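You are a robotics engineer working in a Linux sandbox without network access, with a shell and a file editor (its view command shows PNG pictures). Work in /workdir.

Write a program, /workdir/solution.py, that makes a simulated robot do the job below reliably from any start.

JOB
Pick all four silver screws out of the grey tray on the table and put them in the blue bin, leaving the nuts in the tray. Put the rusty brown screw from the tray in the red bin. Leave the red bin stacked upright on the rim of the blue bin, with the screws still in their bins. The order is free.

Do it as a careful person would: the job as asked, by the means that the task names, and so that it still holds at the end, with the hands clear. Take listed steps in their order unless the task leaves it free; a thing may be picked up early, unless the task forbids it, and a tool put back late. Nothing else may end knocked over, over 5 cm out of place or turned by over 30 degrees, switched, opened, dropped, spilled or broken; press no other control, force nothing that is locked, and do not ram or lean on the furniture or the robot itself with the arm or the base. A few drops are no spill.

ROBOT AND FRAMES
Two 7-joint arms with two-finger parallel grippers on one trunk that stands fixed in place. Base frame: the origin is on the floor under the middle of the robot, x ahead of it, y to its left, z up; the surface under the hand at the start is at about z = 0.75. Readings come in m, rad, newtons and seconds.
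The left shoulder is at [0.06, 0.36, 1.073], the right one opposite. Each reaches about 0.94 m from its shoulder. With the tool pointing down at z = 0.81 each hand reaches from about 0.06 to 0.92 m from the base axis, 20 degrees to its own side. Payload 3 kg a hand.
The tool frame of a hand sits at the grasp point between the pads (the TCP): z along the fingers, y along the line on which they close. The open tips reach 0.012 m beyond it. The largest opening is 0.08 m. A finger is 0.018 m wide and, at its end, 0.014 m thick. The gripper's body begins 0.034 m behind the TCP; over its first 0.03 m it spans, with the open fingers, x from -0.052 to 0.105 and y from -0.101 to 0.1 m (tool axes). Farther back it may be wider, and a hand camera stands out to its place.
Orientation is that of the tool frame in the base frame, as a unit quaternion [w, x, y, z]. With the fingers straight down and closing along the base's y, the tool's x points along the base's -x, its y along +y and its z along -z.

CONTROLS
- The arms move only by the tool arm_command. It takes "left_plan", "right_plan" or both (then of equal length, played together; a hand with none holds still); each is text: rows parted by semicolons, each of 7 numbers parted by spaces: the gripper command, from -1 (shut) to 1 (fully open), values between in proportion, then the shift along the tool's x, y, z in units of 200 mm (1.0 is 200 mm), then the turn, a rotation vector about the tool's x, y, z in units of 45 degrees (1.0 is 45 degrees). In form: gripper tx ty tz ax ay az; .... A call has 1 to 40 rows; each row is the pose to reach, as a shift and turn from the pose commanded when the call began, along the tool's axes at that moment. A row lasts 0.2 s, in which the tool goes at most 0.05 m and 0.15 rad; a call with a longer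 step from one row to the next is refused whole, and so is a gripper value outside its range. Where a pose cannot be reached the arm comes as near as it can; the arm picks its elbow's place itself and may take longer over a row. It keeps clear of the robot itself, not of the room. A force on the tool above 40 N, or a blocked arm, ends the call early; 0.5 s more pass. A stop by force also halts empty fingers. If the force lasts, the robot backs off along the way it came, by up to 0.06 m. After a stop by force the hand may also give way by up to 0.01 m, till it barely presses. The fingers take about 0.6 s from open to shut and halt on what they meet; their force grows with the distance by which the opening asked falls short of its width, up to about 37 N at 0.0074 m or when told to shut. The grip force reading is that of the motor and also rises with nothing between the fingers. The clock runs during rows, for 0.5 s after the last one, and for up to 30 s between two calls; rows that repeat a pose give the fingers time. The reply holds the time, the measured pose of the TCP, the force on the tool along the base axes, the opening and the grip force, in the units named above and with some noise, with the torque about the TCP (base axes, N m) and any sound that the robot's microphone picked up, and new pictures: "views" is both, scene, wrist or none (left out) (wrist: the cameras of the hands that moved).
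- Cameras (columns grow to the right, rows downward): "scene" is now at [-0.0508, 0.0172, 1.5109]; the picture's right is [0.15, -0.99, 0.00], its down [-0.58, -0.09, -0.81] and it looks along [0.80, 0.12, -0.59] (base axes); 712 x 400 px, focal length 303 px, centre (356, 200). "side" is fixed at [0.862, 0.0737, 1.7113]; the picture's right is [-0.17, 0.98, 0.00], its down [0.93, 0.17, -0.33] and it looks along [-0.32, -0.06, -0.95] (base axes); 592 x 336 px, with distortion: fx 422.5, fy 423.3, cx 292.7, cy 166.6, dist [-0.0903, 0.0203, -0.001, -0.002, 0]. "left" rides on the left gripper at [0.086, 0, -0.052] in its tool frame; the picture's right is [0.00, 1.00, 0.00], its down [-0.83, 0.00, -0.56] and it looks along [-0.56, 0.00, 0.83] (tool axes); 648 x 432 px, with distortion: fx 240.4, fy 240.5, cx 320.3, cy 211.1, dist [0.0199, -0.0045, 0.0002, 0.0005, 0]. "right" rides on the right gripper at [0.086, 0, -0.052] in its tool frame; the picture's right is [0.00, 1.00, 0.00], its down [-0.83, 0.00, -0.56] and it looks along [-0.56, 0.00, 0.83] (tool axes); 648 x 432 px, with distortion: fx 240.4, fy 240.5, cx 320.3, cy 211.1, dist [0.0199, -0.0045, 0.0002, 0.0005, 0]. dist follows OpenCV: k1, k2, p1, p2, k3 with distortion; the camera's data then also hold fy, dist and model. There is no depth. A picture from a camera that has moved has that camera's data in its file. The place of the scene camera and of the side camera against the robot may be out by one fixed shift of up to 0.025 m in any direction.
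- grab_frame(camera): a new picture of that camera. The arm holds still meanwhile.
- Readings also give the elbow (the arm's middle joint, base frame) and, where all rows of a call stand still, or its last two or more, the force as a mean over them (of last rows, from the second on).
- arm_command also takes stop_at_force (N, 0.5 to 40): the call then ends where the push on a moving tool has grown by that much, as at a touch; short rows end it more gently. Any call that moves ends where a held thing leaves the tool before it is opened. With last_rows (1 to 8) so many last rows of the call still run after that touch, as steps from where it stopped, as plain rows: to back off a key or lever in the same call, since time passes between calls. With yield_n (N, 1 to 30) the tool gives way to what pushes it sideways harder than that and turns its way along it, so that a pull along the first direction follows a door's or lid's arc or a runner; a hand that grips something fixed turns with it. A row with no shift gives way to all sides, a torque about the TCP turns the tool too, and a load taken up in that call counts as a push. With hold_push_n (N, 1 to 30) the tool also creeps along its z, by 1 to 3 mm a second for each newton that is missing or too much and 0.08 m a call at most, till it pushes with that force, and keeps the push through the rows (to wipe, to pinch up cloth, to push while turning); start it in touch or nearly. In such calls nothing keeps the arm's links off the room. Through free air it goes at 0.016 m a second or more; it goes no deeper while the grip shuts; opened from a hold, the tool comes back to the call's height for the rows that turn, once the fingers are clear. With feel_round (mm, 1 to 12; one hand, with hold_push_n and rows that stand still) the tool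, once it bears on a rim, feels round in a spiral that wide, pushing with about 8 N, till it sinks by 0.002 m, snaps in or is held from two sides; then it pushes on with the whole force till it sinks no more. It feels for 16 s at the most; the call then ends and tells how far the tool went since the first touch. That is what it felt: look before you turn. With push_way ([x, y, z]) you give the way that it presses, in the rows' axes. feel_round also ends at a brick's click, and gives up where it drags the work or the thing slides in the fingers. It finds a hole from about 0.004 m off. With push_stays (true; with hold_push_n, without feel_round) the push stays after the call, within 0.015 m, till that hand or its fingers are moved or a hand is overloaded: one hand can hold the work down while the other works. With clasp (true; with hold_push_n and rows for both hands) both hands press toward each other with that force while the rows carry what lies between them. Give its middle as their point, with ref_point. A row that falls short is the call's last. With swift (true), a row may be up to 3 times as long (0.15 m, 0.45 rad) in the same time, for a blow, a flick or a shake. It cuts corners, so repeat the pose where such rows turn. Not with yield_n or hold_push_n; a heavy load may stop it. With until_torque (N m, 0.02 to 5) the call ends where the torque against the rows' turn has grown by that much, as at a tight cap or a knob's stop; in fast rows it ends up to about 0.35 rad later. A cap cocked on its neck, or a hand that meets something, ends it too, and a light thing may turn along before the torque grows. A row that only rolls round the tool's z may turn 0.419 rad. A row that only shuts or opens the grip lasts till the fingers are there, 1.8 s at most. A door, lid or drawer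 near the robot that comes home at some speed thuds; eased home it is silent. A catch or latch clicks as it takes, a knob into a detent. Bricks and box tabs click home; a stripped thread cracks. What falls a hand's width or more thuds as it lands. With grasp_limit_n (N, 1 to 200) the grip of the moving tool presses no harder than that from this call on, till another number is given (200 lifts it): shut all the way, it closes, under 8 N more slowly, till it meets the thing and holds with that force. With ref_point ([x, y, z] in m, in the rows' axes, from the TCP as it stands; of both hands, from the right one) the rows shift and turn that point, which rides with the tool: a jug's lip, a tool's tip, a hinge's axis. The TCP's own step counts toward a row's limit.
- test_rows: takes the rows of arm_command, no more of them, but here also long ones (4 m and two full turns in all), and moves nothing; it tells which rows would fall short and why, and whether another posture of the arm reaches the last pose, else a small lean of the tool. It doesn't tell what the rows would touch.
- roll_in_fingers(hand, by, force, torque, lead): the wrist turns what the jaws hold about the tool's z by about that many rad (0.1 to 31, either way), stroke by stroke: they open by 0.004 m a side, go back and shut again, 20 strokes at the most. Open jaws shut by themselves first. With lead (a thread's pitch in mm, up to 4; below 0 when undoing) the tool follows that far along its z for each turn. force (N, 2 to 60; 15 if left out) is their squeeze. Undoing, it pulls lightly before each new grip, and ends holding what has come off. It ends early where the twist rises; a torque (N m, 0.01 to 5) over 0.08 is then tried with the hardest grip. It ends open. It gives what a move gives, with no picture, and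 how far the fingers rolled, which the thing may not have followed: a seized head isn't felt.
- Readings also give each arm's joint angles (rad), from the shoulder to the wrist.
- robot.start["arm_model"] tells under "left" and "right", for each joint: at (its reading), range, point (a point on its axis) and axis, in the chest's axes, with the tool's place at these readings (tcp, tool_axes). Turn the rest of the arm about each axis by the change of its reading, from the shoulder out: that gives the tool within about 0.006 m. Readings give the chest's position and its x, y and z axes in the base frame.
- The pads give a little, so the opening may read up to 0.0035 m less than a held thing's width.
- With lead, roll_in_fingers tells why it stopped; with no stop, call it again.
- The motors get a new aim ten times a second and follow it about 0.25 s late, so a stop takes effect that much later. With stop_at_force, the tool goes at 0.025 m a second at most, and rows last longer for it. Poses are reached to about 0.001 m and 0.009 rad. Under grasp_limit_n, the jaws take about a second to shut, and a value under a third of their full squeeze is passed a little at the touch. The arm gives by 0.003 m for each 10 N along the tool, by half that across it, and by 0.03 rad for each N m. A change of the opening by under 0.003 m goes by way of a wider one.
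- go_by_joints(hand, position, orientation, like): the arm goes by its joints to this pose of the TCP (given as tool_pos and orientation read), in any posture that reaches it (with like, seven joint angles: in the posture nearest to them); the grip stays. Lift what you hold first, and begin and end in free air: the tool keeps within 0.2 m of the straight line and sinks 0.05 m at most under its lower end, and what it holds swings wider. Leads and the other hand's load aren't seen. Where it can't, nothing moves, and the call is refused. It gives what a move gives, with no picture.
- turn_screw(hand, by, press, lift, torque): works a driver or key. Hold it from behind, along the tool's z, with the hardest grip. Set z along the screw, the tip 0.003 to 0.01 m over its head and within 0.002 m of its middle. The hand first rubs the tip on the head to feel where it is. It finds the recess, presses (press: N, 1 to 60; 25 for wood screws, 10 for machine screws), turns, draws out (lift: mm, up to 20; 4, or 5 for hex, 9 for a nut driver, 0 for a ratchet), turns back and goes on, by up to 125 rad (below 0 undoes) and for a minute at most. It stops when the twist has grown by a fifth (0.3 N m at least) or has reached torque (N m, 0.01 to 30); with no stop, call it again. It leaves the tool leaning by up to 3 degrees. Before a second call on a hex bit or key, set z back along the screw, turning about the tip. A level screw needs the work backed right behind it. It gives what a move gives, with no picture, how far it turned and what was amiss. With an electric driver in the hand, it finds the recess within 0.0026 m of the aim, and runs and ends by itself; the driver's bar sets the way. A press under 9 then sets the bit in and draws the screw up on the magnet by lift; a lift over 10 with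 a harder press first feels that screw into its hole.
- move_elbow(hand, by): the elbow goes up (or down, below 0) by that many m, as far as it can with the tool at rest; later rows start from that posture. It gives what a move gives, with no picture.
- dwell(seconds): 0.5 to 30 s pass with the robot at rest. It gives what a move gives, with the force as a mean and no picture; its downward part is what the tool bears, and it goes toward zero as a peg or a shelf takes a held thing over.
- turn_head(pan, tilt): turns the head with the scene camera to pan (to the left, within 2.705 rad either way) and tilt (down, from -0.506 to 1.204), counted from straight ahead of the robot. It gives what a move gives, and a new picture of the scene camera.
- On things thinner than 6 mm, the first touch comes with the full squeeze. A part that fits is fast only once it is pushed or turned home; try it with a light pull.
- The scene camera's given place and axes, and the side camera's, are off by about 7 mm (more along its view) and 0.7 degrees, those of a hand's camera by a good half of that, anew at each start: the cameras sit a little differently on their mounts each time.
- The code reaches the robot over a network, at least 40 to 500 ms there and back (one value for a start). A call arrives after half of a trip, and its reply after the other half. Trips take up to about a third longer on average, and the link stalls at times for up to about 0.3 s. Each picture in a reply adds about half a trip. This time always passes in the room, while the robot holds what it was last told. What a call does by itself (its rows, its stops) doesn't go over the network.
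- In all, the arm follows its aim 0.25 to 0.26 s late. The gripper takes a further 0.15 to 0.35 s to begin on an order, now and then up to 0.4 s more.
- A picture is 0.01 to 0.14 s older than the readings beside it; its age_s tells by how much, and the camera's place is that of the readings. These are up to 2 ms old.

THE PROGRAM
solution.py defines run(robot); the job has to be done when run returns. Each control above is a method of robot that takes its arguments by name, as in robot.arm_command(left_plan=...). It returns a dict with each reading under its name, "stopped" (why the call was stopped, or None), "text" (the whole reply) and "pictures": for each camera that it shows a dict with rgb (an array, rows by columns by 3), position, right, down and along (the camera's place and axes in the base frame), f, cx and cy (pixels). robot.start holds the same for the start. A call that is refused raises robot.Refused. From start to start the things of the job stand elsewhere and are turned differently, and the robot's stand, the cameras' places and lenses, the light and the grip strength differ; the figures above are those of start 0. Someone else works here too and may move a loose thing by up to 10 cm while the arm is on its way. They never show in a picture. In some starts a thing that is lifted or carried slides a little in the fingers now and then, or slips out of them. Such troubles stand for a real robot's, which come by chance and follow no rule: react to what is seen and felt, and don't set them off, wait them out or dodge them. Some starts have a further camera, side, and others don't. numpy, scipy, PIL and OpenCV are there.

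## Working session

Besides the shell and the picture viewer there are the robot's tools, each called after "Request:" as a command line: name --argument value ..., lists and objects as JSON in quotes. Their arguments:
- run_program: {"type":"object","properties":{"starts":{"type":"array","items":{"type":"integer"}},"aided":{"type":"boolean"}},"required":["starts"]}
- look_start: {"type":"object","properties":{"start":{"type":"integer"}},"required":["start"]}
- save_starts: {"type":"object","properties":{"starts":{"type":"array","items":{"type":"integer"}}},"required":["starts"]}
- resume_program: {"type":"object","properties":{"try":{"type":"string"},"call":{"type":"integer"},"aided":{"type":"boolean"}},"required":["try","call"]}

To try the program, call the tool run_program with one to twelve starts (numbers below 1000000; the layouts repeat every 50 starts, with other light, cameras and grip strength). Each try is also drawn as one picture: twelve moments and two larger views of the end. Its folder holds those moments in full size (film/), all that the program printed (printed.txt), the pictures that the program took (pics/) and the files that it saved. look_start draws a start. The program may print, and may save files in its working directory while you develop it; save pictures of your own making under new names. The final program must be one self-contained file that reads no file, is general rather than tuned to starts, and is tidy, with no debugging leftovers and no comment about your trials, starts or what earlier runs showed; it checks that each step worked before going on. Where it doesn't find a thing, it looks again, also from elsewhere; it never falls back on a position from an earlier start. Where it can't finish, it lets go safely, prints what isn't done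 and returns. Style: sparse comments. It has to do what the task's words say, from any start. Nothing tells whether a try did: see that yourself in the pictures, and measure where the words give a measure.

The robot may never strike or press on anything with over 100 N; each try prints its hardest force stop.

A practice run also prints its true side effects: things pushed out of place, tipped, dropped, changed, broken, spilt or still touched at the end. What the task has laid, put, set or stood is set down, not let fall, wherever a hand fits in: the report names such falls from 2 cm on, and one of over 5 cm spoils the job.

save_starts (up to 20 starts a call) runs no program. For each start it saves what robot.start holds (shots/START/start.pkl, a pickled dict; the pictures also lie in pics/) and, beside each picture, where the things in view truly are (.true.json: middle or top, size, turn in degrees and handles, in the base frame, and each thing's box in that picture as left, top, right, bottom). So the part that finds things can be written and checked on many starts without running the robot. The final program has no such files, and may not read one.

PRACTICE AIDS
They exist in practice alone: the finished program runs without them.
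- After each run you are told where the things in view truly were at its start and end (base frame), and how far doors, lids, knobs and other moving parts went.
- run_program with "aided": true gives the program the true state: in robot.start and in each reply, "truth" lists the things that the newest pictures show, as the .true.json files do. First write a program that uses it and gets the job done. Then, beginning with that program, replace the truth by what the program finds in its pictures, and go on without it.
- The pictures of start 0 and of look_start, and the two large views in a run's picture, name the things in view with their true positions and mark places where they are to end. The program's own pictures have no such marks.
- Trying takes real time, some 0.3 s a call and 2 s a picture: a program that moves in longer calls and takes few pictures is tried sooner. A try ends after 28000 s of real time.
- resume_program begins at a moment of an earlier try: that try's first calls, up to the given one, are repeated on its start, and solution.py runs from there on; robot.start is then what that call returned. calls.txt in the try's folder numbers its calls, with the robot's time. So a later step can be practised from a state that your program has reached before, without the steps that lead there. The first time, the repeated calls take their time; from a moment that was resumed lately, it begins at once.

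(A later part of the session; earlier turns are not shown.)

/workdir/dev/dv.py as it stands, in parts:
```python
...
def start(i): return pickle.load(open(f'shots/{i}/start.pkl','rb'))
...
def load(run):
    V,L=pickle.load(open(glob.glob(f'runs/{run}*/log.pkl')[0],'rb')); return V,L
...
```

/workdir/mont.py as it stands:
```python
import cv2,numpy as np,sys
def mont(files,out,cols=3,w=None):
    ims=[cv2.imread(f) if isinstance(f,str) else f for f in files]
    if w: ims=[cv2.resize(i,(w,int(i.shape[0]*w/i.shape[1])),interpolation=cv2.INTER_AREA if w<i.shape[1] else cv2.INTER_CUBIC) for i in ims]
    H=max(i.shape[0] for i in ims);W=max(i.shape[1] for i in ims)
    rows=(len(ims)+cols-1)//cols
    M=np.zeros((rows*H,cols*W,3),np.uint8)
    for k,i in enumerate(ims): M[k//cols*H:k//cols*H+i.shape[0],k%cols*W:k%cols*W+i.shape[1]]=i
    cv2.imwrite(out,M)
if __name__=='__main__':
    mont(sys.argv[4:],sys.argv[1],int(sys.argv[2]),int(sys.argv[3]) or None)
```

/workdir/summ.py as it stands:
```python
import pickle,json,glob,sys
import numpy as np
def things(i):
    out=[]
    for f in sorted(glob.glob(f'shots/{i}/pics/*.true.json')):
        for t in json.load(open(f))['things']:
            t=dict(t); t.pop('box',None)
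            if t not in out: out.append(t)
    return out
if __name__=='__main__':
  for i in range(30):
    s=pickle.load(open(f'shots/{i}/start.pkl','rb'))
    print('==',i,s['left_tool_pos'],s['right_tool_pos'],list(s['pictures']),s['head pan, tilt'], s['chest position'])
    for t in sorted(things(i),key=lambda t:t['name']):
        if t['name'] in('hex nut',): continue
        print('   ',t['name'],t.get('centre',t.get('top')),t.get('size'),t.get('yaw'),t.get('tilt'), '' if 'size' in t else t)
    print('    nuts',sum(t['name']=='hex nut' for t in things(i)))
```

```bash
cd /workdir; cut -c1-230 runs/011_start3/trace.txt | grep -v "find \|refine" | head -150
```

```text
    calibrate left () -> [-0.0008  0.0017 -0.0021 -0.0003 -0.0002  0.0022]
    calibrate right () -> [ 0.0008  0.0001  0.0005 -0.0005 -0.0007 -0.0039]
[39s] survey ()
    scan (v9, v10, v11) nuts 9 | lying/rusty/0@[ 0.769 -0.1  ]:0.58 err 0.7 | standing/silver/0@[ 0.841 -0.161]:0.49 err 1.4 | standing/silver/0@[ 0.782 -0.04 ]:0.47 err 0.9 | lying/silver/180@[ 0.89  -0.161]:0.45 err 1.7 | lying/
[65s] pick (standing/silver/0@[ 0.841 -0.161]:0.49)
    plan_pick  (standing/silver/0@[ 0.841 -0.161]:0.49) -> (right, hold(open 0.022, along -0.008))
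    scan (v12, v13) nuts 0 | standing/silver/0@[ 0.841 -0.161]:0.55 err 1.4 | lying/silver/0@[ 0.89  -0.161]:0.54 err 1.7
    plan_pick  (standing/silver/0@[ 0.841 -0.161]:0.55) -> (right, hold(open 0.022, along -0.008))
    scan (v14) nuts 0 | standing/silver/0@[ 0.841 -0.16 ]:0.94 err 0.5 | standing/silver/0@[ 0.848 -0.156]:0.41 FALSE | standing/silver/0@[ 0.834 -0.164]:0.36 FALSE
    feel right ([ 0.8416 -0.1592  0.8372] yaw -150.0 p/r 6.0/-3.0) -> False at [ 0.8414 -0.1575  0.8366] yaw -149.9 p/r 5.9/-3.1 F [-0.1, 0.3, 0.7]
    set_grip right (0) -> 0.0047
[86s] set_down (right)
    feel right ([ 0.427  -0.0001  0.7606] yaw -44.9 p/r 5.9/-3.1) -> True at [ 0.4274 -0.0001  0.7723] yaw -44.8 p/r 6.0/-3.3 F [-0.2, 0.0, -0.2]
    set_grip right (0.0220) -> 0.022
[98s] pick (lying/silver/0@[ 0.89  -0.161]:0.54)
    plan_pick  (lying/silver/0@[ 0.89  -0.161]:0.54) -> (right, hold(open 0.019, along 0.009000000000000001))
    scan (v16, v17) nuts 0 | lying/silver/0@[ 0.89  -0.161]:0.56 err 1.7
    plan_pick  (lying/silver/0@[ 0.89  -0.161]:0.56) -> (right, hold(open 0.019, along 0.009000000000000001))
    scan (v18) nuts 0 | lying/silver/0@[ 0.892 -0.16 ]:0.70 err 2.8
    feel right ([ 0.9005 -0.1579  0.8299] yaw 180.0 p/r 28.0/-10.6) -> True at [ 0.9002 -0.1585  0.8332] yaw 179.9 p/r 28.1/-10.4 F [-0.2, -0.4, 0.2]
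    set_grip right (0) -> 0.0095
[121s] set_down (right)
    feel right ([0.4383 0.0022 0.758 ] yaw 179.9 p/r 28.1/-10.4) -> True at [0.4385 0.0004 0.791 ] yaw 179.7 p/r 27.8/-10.4 F [-0.1, 0.8, -0.5]
the table was not felt under the load
[131s] set_down (right)
    feel right ([0.4383 0.0022 0.758 ] yaw 179.9 p/r 28.1/-10.4) -> True at [0.4389 0.0007 0.7902] yaw -179.8 p/r 28.0/-10.6 F [-0.7, 0.2, 0.7]
the table was not felt under the load
[139s] set_down (right)
    feel right ([0.4383 0.0022 0.758 ] yaw 179.9 p/r 28.1/-10.4) -> True at [0.4375 0.0013 0.7902] yaw 179.8 p/r 27.9/-10.3 F [0.5, -0.6, 1.2]
the table was not felt under the load
[147s] set_down (right)
    feel right ([0.4383 0.0022 0.758 ] yaw 179.9 p/r 28.1/-10.4) -> True at [0.4387 0.0003 0.7903] yaw 179.5 p/r 28.0/-10.1 F [-1.1, -0.1, 1.1]
the table was not felt under the load
[155s] set_down (right)
    feel right ([0.4383 0.0022 0.758 ] yaw 179.9 p/r 28.1/-10.4) -> True at [0.4377 0.0041 0.7902] yaw 179.8 p/r 28.1/-10.3 F [-0.2, -0.6, 1.1]
the table was not felt under the load
[163s] set_down (right)
    feel right ([0.4383 0.0022 0.758 ] yaw 179.9 p/r 28.1/-10.4) -> True at [0.4391 0.0016 0.7896] yaw 179.8 p/r 27.9/-10.7 F [-1.1, 0.1, 1.0]
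    set_grip right (0.0220) -> 0.022
[173s] pick (standing/silver/0@[ 0.782 -0.04 ]:0.47)
    plan_pick  (standing/silver/0@[ 0.782 -0.04 ]:0.47) -> (left, hold(open 0.022, along -0.008))
      #104 test_rows left hand would fall short: row 31, 32, 33 (row 31: joint 7 at its end (1 is at the shoulder); short by 0.006 m and 1.414 rad; another posture of the arm reaches the last pose)
      #105 test_rows left hand would fall short: row 31, 32, 33, 34, 35 (row 31: joint 7 at its end (1 is at the shoulder); short by 0.005 m and 1.204 rad; another posture of the arm reaches the last pose)
    scan (v25, v26) nuts 0 | lying/rusty/0@[ 0.77 -0.1 ]:0.85 err 1.0 | standing/silver/0@[ 0.781 -0.04 ]:0.62 err 0.5
    plan_pick  (standing/silver/0@[ 0.781 -0.04 ]:0.62) -> (left, hold(open 0.022, along -0.008))
    scan (v27) nuts 0 | standing/silver/0@[ 0.781 -0.041]:0.92 err 1.4 | standing/silver/0@[ 0.78  -0.049]:0.39 FALSE
    feel left ([ 0.7787 -0.0408  0.8394] yaw 75.0 p/r -0.0/10.5) -> False at [ 0.779  -0.0414  0.8393] yaw 75.2 p/r -0.1/10.6 F [0.2, -0.4, 0.3]
    set_grip left (0) -> 0.0048
[206s] deposit (left, blue bin)
    feel left ([0.8404 0.1527 0.7889] yaw 137.5 p/r 10.0/-0.0, 3) -> False at [0.8412 0.1543 0.7899] yaw 137.5 p/r 10.0/-0.2 F [1.0, 0.0, 0.9]
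    set_grip left (0.0220) -> 0.0221
[219s] pick (lying/silver/0@[ 0.769 -0.16 ]:0.41)
    plan_pick  (lying/silver/0@[ 0.769 -0.16 ]:0.41) -> (right, hold(open 0.022, along 0.0))
    scan (v30, v31) nuts 0 | lying/rusty/0@[ 0.77  -0.101]:0.90 err 1.0 | lying/silver/0@[ 0.769 -0.161]:0.55 err 0.7
    plan_pick  (lying/silver/0@[ 0.769 -0.161]:0.55) -> (left, hold(open 0.019, along 0.009000000000000001))
    scan (v32) nuts 0 | lying/silver/0@[ 0.773 -0.16 ]:0.75 err 3.9
    feel left ([ 0.7815 -0.1576  0.8304] yaw 180.0 p/r 28.0/-11.9) -> True at [ 0.7815 -0.1559  0.8338] yaw 179.9 p/r 28.2/-11.6 F [0.3, 0.2, 0.4]
    set_grip left (0) -> 0.0001
    set_grip left (0.0190) -> 0.019
the fingers did not close on a screw
[261s] survey ()
    scan (v33, v34, v35) nuts 9 | lying/rusty/0@[ 0.77  -0.101]:0.81 err 0.6 | lying/silver/60@[ 0.752 -0.145]:0.51 err 1.6
    scan (v36, v37) nuts 0 | standing/silver/0@[ 0.428 -0.001]:0.44 err 1.4
    scan (v38, v39) nuts 0 | standing/silver/0@[0.428 0.   ]:0.43 err 1.0
[314s] pick (lying/silver/60@[ 0.752 -0.145]:0.51)
    plan_pick  (lying/silver/60@[ 0.752 -0.145]:0.51) -> (left, hold(open 0.035, along 0.0))
      #168 test_rows left hand would fall short: row 31, 32, 33, 34, 35, 36, 37 (row 31: joint 7 at its end (1 is at the shoulder); short by 0.005 m and 1.414 rad; another posture of the arm reaches the last pose)
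      #169 test_rows left hand would fall short: row 30, 31, 32, 33, 34, 35, 36, 37, 38, 39 (row 30: joint 7 at its end (1 is at the shoulder); short by 0.002 m and 1.431 rad; another posture of the arm reaches the last p
      #170 test_rows left hand would fall short: row 31, 32, 33, 34, 35 (row 31: joint 3 at its end (1 is at the shoulder); short by 0.01 m and 4.259 rad; another posture of the arm reaches the last pose)
      #174 test_rows left hand would fall short: row 30, 31, 32 (row 30: joint 7 at its end (1 is at the shoulder); short by 0.001 m and 1.187 rad; another posture of the arm reaches the last pose)
      #175 test_rows left hand would fall short: row 31, 32, 33, 34, 35 (row 31: joint 7 at its end (1 is at the shoulder); short by 0.0 m and 1.1 rad; another posture of the arm reaches the last pose)
    scan (v40, v41) nuts 0 | lying/rusty/0@[ 0.769 -0.101]:0.88 err 1.1 | lying/silver/60@[ 0.752 -0.144]:0.59 err 1.1
    plan_pick  (lying/silver/60@[ 0.752 -0.144]:0.59) -> (left, hold(open 0.035, along 0.0))
    scan (v42) nuts 0 | lying/silver/60@[ 0.751 -0.144]:0.84 err 2.0
    feel left ([ 0.752  -0.1448  0.8255] yaw -30.0 p/r -22.0/0.0) -> True at [ 0.7523 -0.145   0.8292] yaw -30.1 p/r -22.0/-0.1 F [-0.5, -0.2, 0.5]
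    set_grip left (0) -> 0.0227
[337s] deposit (left, blue bin)
    feel left ([0.8466 0.1651 0.7778] yaw 152.3 p/r 10.0/7.9, 3) -> True at [0.8453 0.1637 0.7909] yaw 152.4 p/r 10.2/7.6 F [-0.4, 0.2, 0.6]
    set_grip left (0.0220) -> 0.0233
[353s] pick (standing/silver/0@[ 0.428 -0.001]:0.44)
    plan_pick  (standing/silver/0@[ 0.428 -0.001]:0.44) -> (left, hold(open 0.022, along -0.008))
    scan (v45, v46) nuts 0 | standing/silver/0@[ 0.428 -0.001]:0.44 err 1.4
    plan_pick  (standing/silver/0@[ 0.428 -0.001]:0.44) -> (left, hold(open 0.022, along -0.008))
    scan (v47) nuts 0 | standing/silver/0@[ 0.429 -0.001]:0.44 err 1.0
    feel left ([ 0.429 -0.001  0.771] yaw 15.0 p/r -0.0/0.0) -> False at [ 0.4298 -0.0017  0.7717] yaw 14.9 p/r 0.1/-0.1 F [0.3, -1.2, 0.2]
    set_grip left (0) -> 0.0228
    set_grip left (0.0220) -> 0.0234
the fingers did not close on a screw
[375s] survey ()
    scan (v48, v49, v50) nuts 9 | lying/rusty/0@[ 0.771 -0.101]:0.79 err 0.8
    scan (v51, v52) nuts 0 | standing/silver/0@[ 0.432 -0.003]:0.58 err 1.0 | lying/silver/30@[0.427 0.018]:0.50 err 0.5
    scan (v53, v54) nuts 0 | standing/silver/0@[ 0.432 -0.003]:0.60 err 1.0 | lying/silver/30@[0.427 0.018]:0.47 err 0.5
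[427s] pick (standing/silver/0@[ 0.432 -0.003]:0.60)
    plan_pick  (standing/silver/0@[ 0.432 -0.003]:0.60) -> (left, hold(open 0.022, along -0.008))
    scan (v55, v56) nuts 0 | standing/silver/0@[ 0.432 -0.003]:0.58 err 1.0 | lying/silver/30@[0.427 0.018]:0.46 err 0.5
    plan_pick  (standing/silver/0@[ 0.432 -0.003]:0.58) -> (left, hold(open 0.022, along -0.008))
    scan (v57) nuts 0 | standing/silver/0@[ 0.434 -0.002]:0.77 err 1.4 | standing/silver/0@[0.433 0.021]:0.66 FALSE | standing/silver/0@[0.44  0.025]:0.43 FALSE | standing/silver/0@[ 0.428 -0.008]:0.35 FALSE
    feel left ([ 0.4344 -0.0024  0.7723] yaw 45.0 p/r -0.0/-3.0) -> True at [ 0.4344 -0.0016  0.7854] yaw 45.1 p/r -0.1/-3.3 F [0.2, 0.0, 2.1]
    set_grip left (0.0220) -> 0.0234
the fingers did not close on a screw
[443s] pick (lying/silver/30@[0.427 0.018]:0.46)
    plan_pick  (lying/silver/30@[0.427 0.018]:0.46) -> (left, hold(open 0.016, along -0.002))
    scan (v58, v59) nuts 0 | standing/silver/0@[ 0.432 -0.003]:0.59 err 1.0 | lying/silver/30@[0.427 0.018]:0.43 err 0.5
    plan_pick  (lying/silver/30@[0.427 0.018]:0.43) -> (left, hold(open 0.035, along 0.0))
    scan (v60) nuts 0 | lying/silver/30@[0.423 0.018]:0.46 err 4.0
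    feel left ([0.423 0.018 0.759] yaw 120.0 p/r -0.0/0.0) -> True at [0.4233 0.0174 0.7694] yaw 120.0 p/r 0.2/0.1 F [-0.4, 0.2, 0.5]
    set_grip left (0.0350) -> 0.0355
the fingers did not close on a screw
[462s] pick (standing/silver/0@[ 0.432 -0.003]:0.59)
    plan_pick  (standing/silver/0@[ 0.432 -0.003]:0.59) -> (left, hold(open 0.022, along -0.008))
    scan (v61, v62) nuts 0 | standing/silver/0@[ 0.432 -0.004]:0.52 err 1.4 | lying/silver/250@[0.449 0.021]:0.44 err 0.5 | lying/silver/30@[0.427 0.017]:0.40 err 1.1
    plan_pick  (standing/silver/0@[ 0.432 -0.004]:0.52) -> (left, hold(open 0.022, along -0.008))
    scan (v63) nuts 0 | standing/silver/0@[ 0.433 -0.004]:0.65 err 1.0 | standing/silver/0@[0.454 0.023]:0.36 FALSE
    feel left ([ 0.433  -0.0046  0.7723] yaw -0.0 p/r -0.0/-3.0) -> False at [ 0.4334 -0.0052  0.7719] yaw -0.1 p/r -0.1/-3.2 F [0.4, 0.0, 1.4]
    set_grip left (0) -> 0.005
[480s] deposit (left, blue bin)
    feel left ([0.8405 0.1525 0.7844] yaw 152.4 p/r 10.0/-0.0, 3) -> True at [0.8408 0.1521 0.7985] yaw 152.5 p/r 10.3/0.0 F [-0.4, -0.4, 1.5]
    set_grip left (0.0220) -> 0.0217
[499s] pick (lying/rusty/0@[ 0.771 -0.101]:0.79)
    plan_pick  (lying/rusty/0@[ 0.771 -0.101]:0.79) -> (left, hold(open 0.016, along -0.002))
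    scan (v66, v67) nuts 0 | lying/rusty/0@[ 0.77  -0.101]:0.89 err 0.7
    plan_pick  (lying/rusty/0@[ 0.77  -0.101]:0.89) -> (left, hold(open 0.016, along -0.002))
    scan (v68) nuts 0 | lying/rusty/0@[ 0.771 -0.101]:0.95 err 0.8
    feel left ([ 0.7696 -0.1012  0.8255] yaw 180.0 p/r 22.0/0.0) -> True at [ 0.7701 -0.1021  0.8466] yaw 179.9 p/r 21.8/0.1 F [0.4, 0.4, 0.4]
    set_grip left (0.0160) -> 0.0162
the fingers did not close on a screw
[520s] survey ()
    scan (v69, v70, v71) nuts 9 | lying/rusty/0@[ 0.77  -0.101]:0.82 err 0.7
    scan (v72, v73) nuts 0 | lying/silver/20@[0.43  0.014]:0.46 err 1.1 | lying/silver/250@[0.448 0.021]:0.38 err 1.1
    scan (v74, v75) nuts 0 | lying/silver/20@[0.43  0.014]:0.46 err 1.1 | lying/silver/250@[0.448 0.021]:0.40 err 1.1
[574s] pick (lying/rusty/0@[ 0.77  -0.101]:0.82)
    plan_pick  (lying/rusty/0@[ 0.77  -0.101]:0.82) -> (left, hold(open 0.019, along 0.009000000000000001))
      #318 test_rows left hand would fall short: row 31, 32, 33, 34, 35 (row 31: joint 7 at its end (1 is at the shoulder); short by 0.003 m and 1.431 rad; another posture of the arm reaches the last pose)
      #319 test_rows left hand would fall short: row 31, 32, 33, 34, 35, 36, 37 (row 31: joint 7 at its end (1 is at the shoulder); short by 0.002 m and 1.326 rad; another posture of the arm reaches the last pose)
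      #320 test_rows left hand would fall short: row 30, 31, 32, 33, 34, 35, 36, 37, 38, 39 (row 30: joint 7 at its end (1 is at the shoulder); short by 0.003 m and 1.344 rad; another posture of the arm reaches the last p
    scan (v76, v77) nuts 0 | lying/rusty/0@[ 0.769 -0.101]:0.90 err 1.0
    plan_pick  (lying/rusty/0@[ 0.769 -0.101]:0.90) -> (left, hold(open 0.019, along 0.009000000000000001))
    scan (v78) nuts 0 | lying/rusty/0@[ 0.77  -0.101]:0.92 err 0.7
    feel left ([ 0.7802 -0.101   0.8261] yaw 180.0 p/r 22.0/-1.4) -> True at [ 0.78   -0.1     0.8294] yaw 180.0 p/r 22.0/-1.5 F [0.4, -0.5, 0.4]
    set_grip left (0) -> 0.01
[598s] deposit (left, red bin)
    feel left ([0.6783 0.2614 0.7792] yaw 99.4 p/r 10.0/-7.9, 3) -> False at [0.6777 0.2604 0.7791] yaw 99.1 p/r 10.1/-8.0 F [-0.2, -0.1, 1.6]
    set_grip left (0.0220) -> 0.0219
[615s] stack ()
[633s] take_red (left, ...)
    feel left ([0.6503 0.2201 0.801 ] yaw -170.8 p/r 0.0/0.0, 3) -> False at [0.6505 0.2219 0.8009] yaw -171.1 p/r 0.1/-0.1 F [-0.6, -0.4, -0.2]
    set_grip left (0) -> 0.0078
[644s] place_red (left)
      #365 TRUTH red parts bin [0.656, 0.265, 0.787] 99.0 -> [0.815, 0.326, 0.89] 120.0 tilt 0
      #369 TRUTH red parts bin [0.815, 0.326, 0.89] 120.0 -> [0.858, 0.183, 0.86] -28.0 tilt 5
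```

```bash
cd /workdir; cat dev/t4.py | head -30; cat dev/dv.py | head -60; python3 - <<'E'
import pickle,numpy as np
V,L=pickle.load(open('runs/011_start3/log.pkl','rb'))
for e in L:
    if e[0]=='move' and e[11]:
        print(e[1],e[2],e[3],e[7],e[8],e[11][:200].replace('\n',' '))
E
```

```text
exec(open('dev/dv.py').read())
import copy
def getlog(run):
    V,L=pickle.load(open(f'runs/{run}/log.pkl','rb'))
    P=[(f.split('_')[-1][:-5],json.load(open(f))) for f in sorted(glob.glob(f'runs/{run}/pics/*.json'))]
    P=[(a,np.array(j['position'])) for a,j in P if a in('left','right')]
    return V,L,[min(P,key=lambda q:norm(q[1]-d['p']))[0] for d in V]
BIAS=np.array([0,1.1,.9,0,0,0])*MM
C=np.array([0,.042,.091])
def tweak(x):
    R=turn(x[3:]); return Pose(x[:3]+C-R@C,R)
if __name__=='__main__':
 for s in (1,4,5,6,7,8,12,13):
    V,L,S=getlog(f'009_start{s}')
    use={}
    for e in L:
        if e[0]=='refine' and e[5]>.4 and e[4][0][2]<.76 and e[1]!='tray':
            for i in e[2]: use[i]=e[1]
    F=[]
    for i,n in list(use.items())[:22]:
        v=unpack(V[i]); P=truepose(v,n); v.pose=v.pose.nudged(BIAS)
        if S[i]=='left' and P is not None: F.append((v,P,*box_of(n).edges(v,P,6),n))
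    def gaps(F,m,y):
        out=[]
        for v,P,p,n,seen,name in F:
            w=copy.copy(v); w.pose=v.pose@tweak(m); k=3*(name=='red bin')
            out.append(((w.project(P.nudged([y[k]*MM,y[k+1]*MM,0,0,0,y[k+2]*MM]).apply(p))-seen)*n).sum(1))
        return np.nan_to_num(np.concatenate(out))
    line=f'{s}'
    for st,sr in((1e-6,1e-6),(1e-6,.005),(.0005,.005),(.001,.01)):
import sys,pickle,time,glob,json; sys.path[:0]=['.','dev']
exec(''.join(open(f).read() for f in sorted(glob.glob('src/[a-e]_*.py'))))
from xlib import quat2R
from mont import mont
from summ import things
np.set_printoptions(suppress=True,linewidth=170,precision=4)
def start(i): return pickle.load(open(f'shots/{i}/start.pkl','rb'))
def mount_of(s,h): return Pads().mount(s['pictures'][h],Pose(s[h+'_tool_pos'],quat2R(s[h+'_orientation'])),s[h+'_opening'])[0]
def yaw(p): return round(float(np.degrees(np.arctan2(p.R[1,0],p.R[0,0]))),2)
def overlay(v,b,pose,s=1,pad=None):
    pts,n,seen=b.edges(v,pose,3); px=v.project(pose.apply(pts))
    x0,y0,x1,y1=0,0,9999,9999
    if pad and len(px): x0,y0=np.maximum(px.min(0)-pad,0).astype(int); x1,y1=(px.max(0)+pad).astype(int)
    im=cv2.resize(v.rgb[y0:y1,x0:x1,::-1].astype(np.uint8),None,fx=s,fy=s,interpolation=cv2.INTER_CUBIC)
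    gap=((seen-px)*n).sum(1); f=lambda q:tuple(np.round((q-[x0,y0]+.5)*s-.5).astype(int))
    for q,nn,g in zip(px,n,gap):
        cv2.circle(im,f(q),1,(0,255,0) if abs(g)<1.5 else (255,0,255),-1)
        if np.isfinite(g): cv2.line(im,f(q),f(q+nn*g*5),(0,0,0),1)
    return im
def unpack(d):
    v=View.__new__(View); v.rgb=cv2.imdecode(d['png'],1).astype(np.float32); v.light=255*(v.rgb/255)**1.6
    v.pose=Pose(d['p'],d['R']); v.focal,v.centre,v.dist=d['focal'],d['centre'],d['dist']
    v.covered=np.unpackbits(d['covered'])[:v.rgb.shape[0]*v.rgb.shape[1]].reshape(v.rgb.shape[:2])>0; v.truth=d['truth']; return v
def load(run):
    V,L=pickle.load(open(glob.glob(f'runs/{run}*/log.pkl')[0],'rb')); return V,L
NAMES={'tray':'grey tray','red bin':'red parts bin','blue bin':'blue parts bin'}
def truepose(v,name):
    for t in v.truth:
        if t['name']==NAMES[name]: return Pose([*t['centre'][:2],TABLE],about(UP,(t['yaw']-(0 if name=='tray' else 90))*DEG))
def box_of(name): return Tray() if name=='tray' else Bin(name.split()[0])
def sides(run,V):
    P=[(f.split('_')[-1][:-5],json.load(open(f))) for f in sorted(glob.glob(glob.glob(f'runs/{run}*/pics')[0]+'/*.json'))]
    P=[(s,np.array(j['position'])) for s,j in P if s in('left','right')]
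    return [min(P,key=lambda q:norm(q[1]-d['p']))[0] if d['p'][2]<1.4 else 'scene' for d in V]
49 right [0.4274, -0.0001, 0.7723] 0.0047 [-0.2, 0.0, -0.2] stopped in row 3 (right hand): the force on the tool changed by as much as was asked; the commanded pose now lies on the row's line, as far along as the tool got
62 right [0.9002, -0.1585, 0.8332] 0.0188 [-0.2, -0.4, 0.2] stopped in row 10 (right hand): the force on the tool changed by as much as was asked; the commanded pose now lies on the row's line, as far along as the tool got
70 right [0.4385, 0.0004, 0.791] 0.0098 [-0.1, 0.8, -0.5] stopped in row 1 (right hand): the force on the tool changed by as much as was asked; the commanded pose now lies on the row's line, as far along as the tool got
76 right [0.4389, 0.0007, 0.7902] 0.0098 [-0.7, 0.2, 0.7] stopped in row 1 (right hand): the force on the tool changed by as much as was asked; the commanded pose now lies on the row's line, as far along as the tool got
82 right [0.4375, 0.0013, 0.7902] 0.0098 [0.5, -0.6, 1.2] stopped in row 1 (right hand): the force on the tool changed by as much as was asked; the commanded pose now lies on the row's line, as far along as the tool got
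88 right [0.4387, 0.0003, 0.7903] 0.0098 [-1.1, -0.1, 1.1] stopped in row 1 (right hand): the force on the tool changed by as much as was asked; the commanded pose now lies on the row's line, as far along as the tool got
94 right [0.4377, 0.0041, 0.7902] 0.0098 [-0.2, -0.6, 1.1] stopped in row 1 (right hand): the force on the tool changed by as much as was asked; the commanded pose now lies on the row's line, as far along as the tool got
100 right [0.4391, 0.0016, 0.7896] 0.0098 [-1.1, 0.1, 1.0] stopped in row 1 (right hand): the force on the tool changed by as much as was asked; the commanded pose now lies on the row's line, as far along as the tool got
141 left [0.7815, -0.1559, 0.8338] 0.0189 [0.3, 0.2, 0.4] stopped in row 8 (left hand): the force on the tool changed by as much as was asked; the commanded pose now lies on the row's line, as far along as the tool got
183 left [0.7523, -0.145, 0.8292] 0.0352 [-0.5, -0.2, 0.5] stopped in row 9 (left hand): the force on the tool changed by as much as was asked; the commanded pose now lies on the row's line, as far along as the tool got
193 left [0.8453, 0.1637, 0.7909] 0.0227 [-0.4, 0.2, 0.6] stopped in row 4 (left hand): the force on the tool changed by as much as was asked; the commanded pose now lies on the row's line, as far along as the tool got
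243 left [0.4344, -0.0016, 0.7854] 0.0234 [0.2, 0.0, 2.1] stopped in row 3 (left hand): the force on the tool changed by as much as was asked; the commanded pose now lies on the row's line, as far along as the tool got
256 left [0.4233, 0.0174, 0.7694] 0.0355 [-0.4, 0.2, 0.5] stopped in row 4 (left hand): the force on the tool changed by as much as was asked; the commanded pose now lies on the row's line, as far along as the tool got
279 left [0.8408, 0.1521, 0.7985] 0.005 [-0.4, -0.4, 1.5] stopped in row 3 (left hand): the force on the tool changed by as much as was asked; the commanded pose now lies on the row's line, as far along as the tool got
292 left [0.7701, -0.1021, 0.8466] 0.0162 [0.4, 0.4, 0.4] stopped in row 1 (left hand): the force on the tool changed by as much as was asked; the commanded pose now lies on the row's line, as far along as the tool got
331 left [0.78, -0.1, 0.8294] 0.0189 [0.4, -0.5, 0.4] stopped in row 8 (left hand): the force on the tool changed by as much as was asked; the commanded pose now lies on the row's line, as far along as the tool got
368 left [0.8246, 0.2147, 0.8703] 0.0078 [-1.1, -1.5, -0.3] stopped in row 8 (left hand): the force on the tool changed by as much as was asked; the commanded pose now lies on the row's line, as far along as the tool got
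375 left [0.8224, 0.2162, 0.8706] 0.0078 [0.1, 0.1, 0.7] stopped in row 4 (left hand): the force on the tool changed by as much as was asked; the commanded pose now lies on the row's line, as far along as the tool got
```

View /workdir/runs/011_start3/film.png

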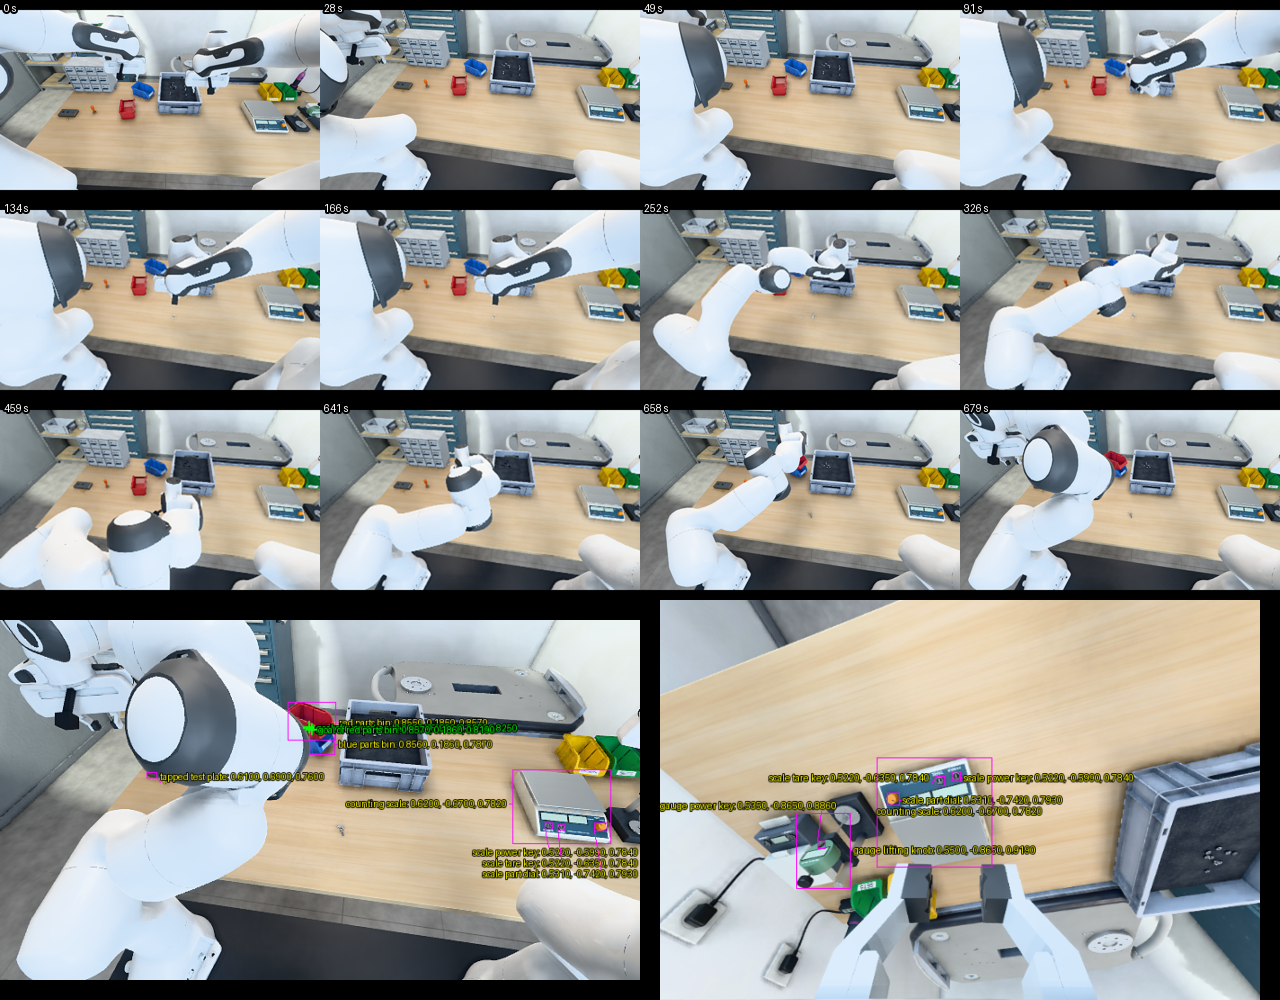

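```bash
cd /workdir; cut -c1-200 runs/011_start14/trace.txt | grep -v "find \|refine\|plan_pick" | sed -n '1,200p' | awk 'NR<12 || /stack|take_red|place_red|set_down|cannot|test_rows|TRUTH|no screw|SHORT/' | uniq | cut -c1-230 | head -70
```

```text
    calibrate left () -> [-0.0005  0.0029  0.0014 -0.0018 -0.0014 -0.0033]
    calibrate right () -> [-0.0013  0.0016 -0.0001 -0.0011  0.0002 -0.0033]
[44s] survey ()
    scan (v9, v10, v11) nuts 7 | lying/rusty/0@[ 0.688 -0.155]:0.75 err 0.8 | standing/silver/0@[ 0.701 -0.095]:0.62 err 1.1 | standing/silver/0@[ 0.76  -0.216]:0.55 err 0.4 | lying/silver/0@[ 0.809 -
[71s] pick (standing/silver/0@[ 0.701 -0.095]:0.62)
    scan (v12, v13) nuts 0 | lying/rusty/0@[ 0.688 -0.155]:0.77 err 0.8 | standing/silver/0@[ 0.7   -0.096]:0.52 err 0.4
    scan (v14) nuts 0 | standing/silver/0@[ 0.7   -0.095]:0.94 err 0.6 | standing/silver/0@[ 0.696 -0.102]:0.38 FALSE
    feel left ([ 0.6994 -0.0951  0.8363] yaw 60.0 p/r -0.0/3.0) -> False at [ 0.6991 -0.0949  0.8358] yaw 60.0 p/r 0.0/3.0 F [0.4, 0.8, 0.0]
    set_grip left (0) -> 0.0053
[106s] deposit (left, blue bin)
    feel left ([0.8757 0.1529 0.8014] yaw 167.0 p/r 20.0/-0.0, 3) -> False at [0.8753 0.1536 0.8009] yaw 167.4 p/r 20.0/-0.3 F [-1.0, 1.3, 0.5]
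[153s] set_down (right)
      #92 test_rows left hand would fall short: row 30, 31, 32, 33, 34, 35, 36, 37 (row 30: joint 7 at its end (1 is at the shoulder); short by 0.005 m and 1.396 rad; another posture of the arm reache
      #93 test_rows left hand would fall short: row 16, 17, 18, 19, 20 (row 16: joint 7 at its end (1 is at the shoulder); short by 0.009 m and 1.169 rad; another posture of the arm reaches the last p
      #94 test_rows left hand would fall short: row 33, 34, 35, 36, 37 (row 33: joint 7 at its end (1 is at the shoulder); short by 0.007 m and 1.518 rad; another posture of the arm reaches the last p
      #95 test_rows left hand would fall short: row 16, 17, 18, 19, 20, 21 (row 16: joint 7 at its end (1 is at the shoulder); short by 0.007 m and 1.065 rad; another posture of the arm reaches the la
      #96 test_rows left hand would fall short: row 30, 31, 32, 33, 34, 35, 36, 37, 38, 39 (row 30: joint 7 at its end (1 is at the shoulder); short by 0.005 m and 1.292 rad; another posture of the ar
      #100 test_rows left hand would fall short: row 30, 31, 32 (row 30: joint 7 at its end (1 is at the shoulder); short by 0.001 m and 1.309 rad; another posture of the arm reaches the last pose)
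      #101 test_rows left hand would fall short: row 31, 32, 33, 34, 35 (row 31: joint 7 at its end (1 is at the shoulder); short by 0.001 m and 1.222 rad; another posture of the arm reaches the last 
no screw lies where one was seen
      #141 test_rows right hand would fall short: row 30, 31, 32, 33, 34 (row 30: joint 7 at its end (1 is at the shoulder); short by 0.001 m and 0.908 rad; another posture of the arm reaches the last
      #142 test_rows right hand would fall short: row 31, 32, 33, 34, 35, 36, 37 (row 31: joint 7 at its end (1 is at the shoulder); short by 0.001 m and 0.89 rad; another posture of the arm reaches t
      #143 test_rows right hand would fall short: row 30, 31, 32 (row 30: joint 7 at its end (1 is at the shoulder); short by 0.001 m and 0.925 rad; another posture of the arm reaches the last pose)
      #144 test_rows right hand would fall short: row 31, 32, 33, 34, 35, 36, 37 (row 31: joint 7 at its end (1 is at the shoulder); short by 0.0 m and 0.977 rad; another posture of the arm reaches th
      #145 test_rows right hand would fall short: row 31, 32, 33, 34, 35 (row 31: joint 7 at its end (1 is at the shoulder); short by 0.001 m and 0.89 rad; another posture of the arm reaches the last 
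[386s] set_down (right)
[538s] stack ()
[569s] take_red (right, ...)
[592s] set_down (right)
      #293 TRUTH red parts bin [0.314, 0.09, 0.787] -166.0 -> [0.234, -0.202, 0.926] -165.0 tilt 0
      #297 TRUTH red parts bin [0.234, -0.202, 0.926] -165.0 -> [0.399, -0.146, 0.788] 45.0 tilt 0
[610s] stack ()
[643s] take_red (left, ...)
[666s] place_red (left)
      #324 TRUTH red parts bin [0.399, -0.146, 0.787] 45.0 -> [0.78, 0.224, 0.887] 150.0 tilt 12
      #325 test_rows left hand would fall short: row 11, 12, 13, 14, 15, 16, 17, 18, 19, 20 (row 11: the arm is stretched; short by 0.016 m and 0.087 rad; another posture of the arm reaches the last p
the left arm cannot get there
[673s] place_red (left)
      #328 TRUTH red parts bin [0.78, 0.224, 0.887] 150.0 -> [0.783, 0.221, 0.889] 150.0 tilt 12
      #329 test_rows left hand would fall short: row 10, 11, 12, 13, 14, 15, 16, 17, 18, 19, 20 (row 10: the arm is stretched; short by 0.011 m and 0.035 rad; another posture of the arm reaches the la
the left arm cannot get there
[675s] set_down (left)
      #332 TRUTH red parts bin [0.783, 0.221, 0.889] 150.0 -> [0.32, 0.315, 0.925] 120.0 tilt 12
      #336 TRUTH red parts bin [0.32, 0.315, 0.925] 120.0 -> [0.433, 0.148, 0.788] 30.0 tilt 0
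[693s] stack ()
[714s] take_red (left, ...)
[726s] place_red (left)
      #360 TRUTH red parts bin [0.432, 0.148, 0.787] 30.0 -> [0.781, 0.221, 0.886] 150.0 tilt 12
      #361 test_rows left hand would fall short: row 11, 12, 13, 14, 15, 16, 17, 18, 19, 20 (row 11: joint 3 at its end (1 is at the shoulder); short by 0.007 m and 0.052 rad; another posture of the a
the left arm cannot get there
[732s] place_red (left)
      #365 test_rows left hand would fall short: row 10, 11, 12, 13, 14, 15, 16, 17, 18, 19, 20 (row 10: the arm is stretched; short by 0.01 m and 0.035 rad; another posture of the arm reaches the las
the left arm cannot get there
[735s] set_down (left)
      #368 TRUTH red parts bin [0.783, 0.221, 0.886] 150.0 -> [0.32, 0.315, 0.923] 120.0 tilt 12
      #372 TRUTH red parts bin [0.32, 0.315, 0.923] 120.0 -> [0.433, 0.149, 0.788] 30.0 tilt 0
[752s] stack ()
[774s] take_red (left, ...)
[786s] place_red (left)
      #396 TRUTH red parts bin [0.433, 0.149, 0.787] 30.0 -> [0.781, 0.221, 0.886] 150.0 tilt 12
      #397 test_rows left hand would fall short: row 10, 11, 12, 13, 14, 15, 16, 17, 18, 19, 20 (row 10: the arm is stretched; short by 0.009 m and 0.035 rad; another posture of the arm reaches the la
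the left arm cannot get there
[792s] place_red (left)
      #401 test_rows left hand would fall short: row 10, 11, 12, 13, 14, 15, 16, 17, 18, 19, 20 (row 10: the arm is stretched; short by 0.011 m and 0.035 rad; another posture of the arm reaches the la
the left arm cannot get there
[794s] set_down (left)
      #404 TRUTH red parts bin [0.783, 0.222, 0.885] 150.0 -> [0.324, 0.318, 0.92] 120.0 tilt 12
      #408 TRUTH red parts bin [0.324, 0.318, 0.92] 120.0 -> [0.43, 0.149, 0.788] 30.0 tilt 0
[811s] stack ()
[833s] take_red (left, ...)
```

```bash
cd /workdir; grep -v "find \|refine\|plan_pick" runs/011_start13/trace.txt | awk '/rusty.*:0\.[0-9]+\)$/{f=1} f' | cut -c1-330 | head -40
```

```text
[248s] pick (lying/rusty/0@[ 0.53  -0.049]:0.75)
    scan (v36, v37) nuts 0 | lying/rusty/0@[ 0.531 -0.049]:0.93 err 0.8
    scan (v38) nuts 0 | lying/rusty/0@[ 0.532 -0.049]:0.93 err 1.0
    feel left ([ 0.5297 -0.0495  0.823 ] yaw 180.0 p/r -0.0/0.0) -> True at [ 0.5306 -0.0502  0.8265] yaw -179.8 p/r 0.3/0.1 F [0.0, 0.1, -0.8]
    set_grip left (0) -> 0.0101
    set_grip left (0.0160) -> 0.016
the fingers did not close on a screw
[269s] survey ()
    scan (v39, v40, v41) nuts 9 | lying/rusty/0@[ 0.531 -0.05 ]:0.82 err 0.6
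[292s] pick (lying/rusty/0@[ 0.531 -0.05 ]:0.82)
    scan (v42, v43) nuts 0 | lying/rusty/0@[ 0.531 -0.05 ]:0.90 err 0.6
    scan (v44) nuts 0 | lying/rusty/0@[ 0.531 -0.05 ]:0.92 err 0.6
    feel left ([ 0.5397 -0.0502  0.823 ] yaw -0.0 p/r -0.0/0.0) -> True at [ 0.5398 -0.0491  0.8268] yaw 0.1 p/r -0.2/-0.1 F [0.6, -0.3, -0.5]
    set_grip left (0) -> 0.0097
[326s] deposit (left, red bin)
      #181 test_rows left hand would fall short: row 9, 10, 11, 12, 13, 14 (row 9: the arm would meet the robot's body; short by 0.007 m and 0.105 rad; another posture of the arm reaches the last pose)
      #182 test_rows left hand would fall short: row 13 (row 13: the arm would meet the robot's body; short by 0.085 m and 0.017 rad; another posture of the arm reaches the last pose)
      #183 test_rows left hand would fall short: row 16, 19, 20, 21 (row 16: the arm would meet the robot's body; short by 0.004 m and 5.585 rad; another posture of the arm reaches the last pose)
      #184 test_rows left hand would fall short: row 8, 9, 10, 11 (row 8: the arm would meet the robot's body; short by 0.009 m and 0.122 rad; another posture of the arm reaches the last pose)
      #185 test_rows left hand would fall short: row 8, 9, 10, 11 (row 8: the arm would meet the robot's body; short by 0.005 m and 0.07 rad; another posture of the arm reaches the last pose)
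      #186 test_rows left hand would fall short: row 16 (row 16: the arm would meet the robot's body; short by 0.082 m and 0.0 rad; another posture of the arm reaches the last pose)
      #187 test_rows left hand would fall short: row 8, 9, 10, 11, 12, 13 (row 8: the arm would meet the robot's body; short by 0.005 m and 0.087 rad; another posture of the arm reaches the last pose)
      #188 test_rows left hand would fall short: row 16, 17, 18, 19, 20, 21 (row 16: the arm would meet the robot's body; short by 0.001 m and 1.274 rad; another posture of the arm reaches the last pose)
      #189 test_rows left hand would fall short: row 7, 8, 9, 10, 11, 12, 13, 14, 15, 16 (row 7: the arm would meet the robot's body; short by 0.004 m and 0.087 rad; another posture of the arm reaches the last pose)
      #190 test_rows left hand would fall short: row 5, 6, 7, 8, 9 (row 5: the arm would meet the robot's body; short by 0.01 m and 0.087 rad; another posture of the arm reaches the last pose)
      #191 test_rows left hand would fall short: row 7, 8, 9, 10, 11 (row 7: the arm would meet the robot's body; short by 0.01 m and 0.14 rad; another posture of the arm reaches the last pose)
      #192 test_rows left hand would fall short: row 12, 13, 14, 15, 16, 17, 18 (row 12: the arm would meet the robot's body; short by 0.002 m and 0.07 rad; another posture of the arm reaches the last pose)
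the left arm cannot get there
[331s] deposit (left, red bin)
      #196 test_rows left hand would fall short: row 9, 10, 11, 12, 13, 14 (row 9: the arm would meet the robot's body; short by 0.007 m and 0.105 rad; another posture of the arm reaches the last pose)
      #197 test_rows left hand would fall short: row 13 (row 13: the arm would meet the robot's body; short by 0.085 m and 0.017 rad; another posture of the arm reaches the last pose)
      #198 test_rows left hand would fall short: row 16, 19, 20, 21 (row 16: the arm would meet the robot's body; short by 0.004 m and 5.603 rad; another posture of the arm reaches the last pose)
      #199 test_rows left hand would fall short: row 8, 9, 10, 11 (row 8: the arm would meet the robot's body; short by 0.01 m and 0.14 rad; another posture of the arm reaches the last pose)
      #200 test_rows left hand would fall short: row 8, 9, 10, 11 (row 8: the arm would meet the robot's body; short by 0.005 m and 0.07 rad; another posture of the arm reaches the last pose)
      #201 test_rows left hand would fall short: row 16 (row 16: the arm would meet the robot's body; short by 0.083 m and 0.0 rad; another posture of the arm reaches the last pose)
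      #202 test_rows left hand would fall short: row 8, 9, 10, 11, 12, 13 (row 8: the arm would meet the robot's body; short by 0.006 m and 0.105 rad; another posture of the arm reaches the last pose)
      #203 test_rows left hand would fall short: row 16, 17, 18, 19, 20, 21 (row 16: the arm would meet the robot's body; short by 0.001 m and 1.274 rad; another posture of the arm reaches the last pose)
      #204 test_rows left hand would fall short: row 9, 10, 11, 12, 13, 14, 15, 16 (row 9: the arm would meet the robot's body; short by 0.004 m and 0.087 rad; another posture of the arm reaches the last pose)
      #205 test_rows left hand would fall short: row 5, 6, 7, 8, 9 (row 5: the arm would meet the robot's body; short by 0.01 m and 0.087 rad; another posture of the arm reaches the last pose)
      #206 test_rows left hand would fall short: row 7, 8, 9, 10, 11 (row 7: the arm would meet the robot's body; short by 0.01 m and 0.14 rad; another posture of the arm reaches the last pose)
```

```bash
cd /workdir; grep -v "find \|refine\|plan_pick\|test_rows" runs/011_start13/trace.txt | awk '/^\[331s\]/{f=1} f' | cut -c1-420 | head -30; python3 - <<'E'
import pickle,numpy as np
np.set_printoptions(suppress=True,linewidth=200,precision=4)
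s=pickle.load(open('shots/0/start.pkl','rb'))
for k in ('left','right'):
    m=s['arm_model'][k]
    for a,b in m.items(): print(k,a,np.array(b).tolist())
print(s['chest position'],s['chest axes'])
E
```

```text
[331s] deposit (left, red bin)
the left arm cannot get there
[334s] deposit (left, red bin)
the left arm cannot get there
[338s] set_down (left)
    feel left ([0.2873 0.1255 0.7508] yaw 30.1 p/r -0.2/-0.1) -> True at [0.2863 0.1247 0.7624] yaw 30.1 p/r -0.4/-0.2 F [0.8, 0.7, 0.4]
    set_grip left (0.0220) -> 0.0217
[354s] survey ()
      SHORT [0.39   0.56   1.1229] yaw -162.8 p/r -0.0/0.0 err [ 226.3963 -383.0015  293.8      -9.5545    4.4748 2907.493 ] ([-1.072, 1.361, 1.456, 2.815, -1.616, 1.342, -0.871], [0.2793, 0.5946, 1.131], '')
the left arm did not get to its goal
[355s] survey ()
      SHORT [0.39   0.56   1.1229] yaw -162.8 p/r -0.0/0.0 err [ 226.3304 -383.1266  293.8     -12.4478    4.0375 2907.4835] ([-1.072, 1.361, 1.456, 2.815, -1.616, 1.344, -0.871], [0.2793, 0.5946, 1.131], '')
the left arm did not get to its goal
[356s] survey ()
      SHORT [0.39   0.56   1.1229] yaw -162.8 p/r -0.0/0.0 err [ 226.3304 -383.1266  293.8      -9.5545    4.4748 2907.493 ] ([-1.072, 1.361, 1.456, 2.815, -1.616, 1.344, -0.871], [0.2793, 0.5946, 1.131], '')
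the left arm did not get to its goal
[357s] survey ()
      SHORT [0.39   0.56   1.1229] yaw -162.8 p/r -0.0/0.0 err [ 226.3304 -383.1266  293.8      -9.5545    4.4748 2907.493 ] ([-1.072, 1.361, 1.456, 2.815, -1.616, 1.344, -0.871], [0.2793, 0.5946, 1.131], '')
the left arm did not get to its goal
[358s] stack ()
the left arm cannot get there
[358s] stack ()
the left arm cannot get there
[358s] stack ()
the left arm cannot get there
[358s] stack ()
the left arm cannot get there
[358s] stack ()
the left arm cannot get there
[358s] stack ()
left at [0.11205, -0.1679, 0.08517, 2.25863, 0.01641, 1.05034, 0.1878]
left range [[-2.86234, 2.86234], [-1.72788, 1.72788], [-2.86234, 2.86234], [0.10472, 3.03687], [-2.86234, 2.86234], [-0.57596, 3.12414], [-3.64774, 2.07694]]
left point [[0.06, 0.36, 0.0], [0.06, 0.36, 0.0], [0.0075, 0.3659, 0.3116], [0.0873, 0.3499, 0.3253], [0.4546, 0.2786, 0.2059], [0.4546, 0.2786, 0.2059], [0.5411, 0.2622, 0.0989]]
left axis [[0.0, 0.0, -1.0], [0.1119, 0.9937, 0.0], [0.166, -0.0187, -0.9859], [0.1949, 0.9807, 0.0142], [-0.8523, 0.1621, 0.4973], [0.1869, 0.9824, 0.0], [0.0, 0.0, 1.0]]
left slides [False, False, False, False, False, False, False]
left tcp [0.5411, 0.2622, -0.0011]
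left tool_axes [[-1.0, 0.0002, 0.0], [0.0002, 1.0, 0.0], [0.0, 0.0, -1.0]]
right at [0.12444, -0.07505, 0.10629, 2.05321, 0.00873, 1.16291, 0.22724]
right range [[-2.86234, 2.86234], [-1.72788, 1.72788], [-2.86234, 2.86234], [0.10472, 3.03687], [-2.86234, 2.86234], [-0.57596, 3.12414], [-3.64774, 2.07694]]
right point [[0.06, -0.36, 0.0], [0.06, -0.36, 0.0], [0.0365, -0.3629, 0.3151], [0.1166, -0.3441, 0.3213], [0.4918, -0.2567, 0.2447], [0.4918, -0.2567, 0.2447], [0.5775, -0.2369, 0.1377]]
right axis [[0.0, 0.0, 1.0], [-0.1241, 0.9923, 0.0], [-0.0744, -0.0093, 0.9972], [-0.2284, 0.9735, -0.008], [0.8945, 0.2066, -0.3965], [-0.225, 0.9744, 0.0], [0.0001, 0.0, -1.0]]
right slides [False, False, False, False, False, False, False]
right tcp [0.5775, -0.2369, 0.0377]
right tool_axes [[-1.0, 0.0003, -0.0001], [0.0003, 1.0, 0.0], [0.0001, 0.0, -1.0]]
[0.0001, 0.0, 1.073] [[1.0, -0.0002, 0.0], [0.0002, 1.0, 0.0], [0.0, 0.0, 1.0]]
```

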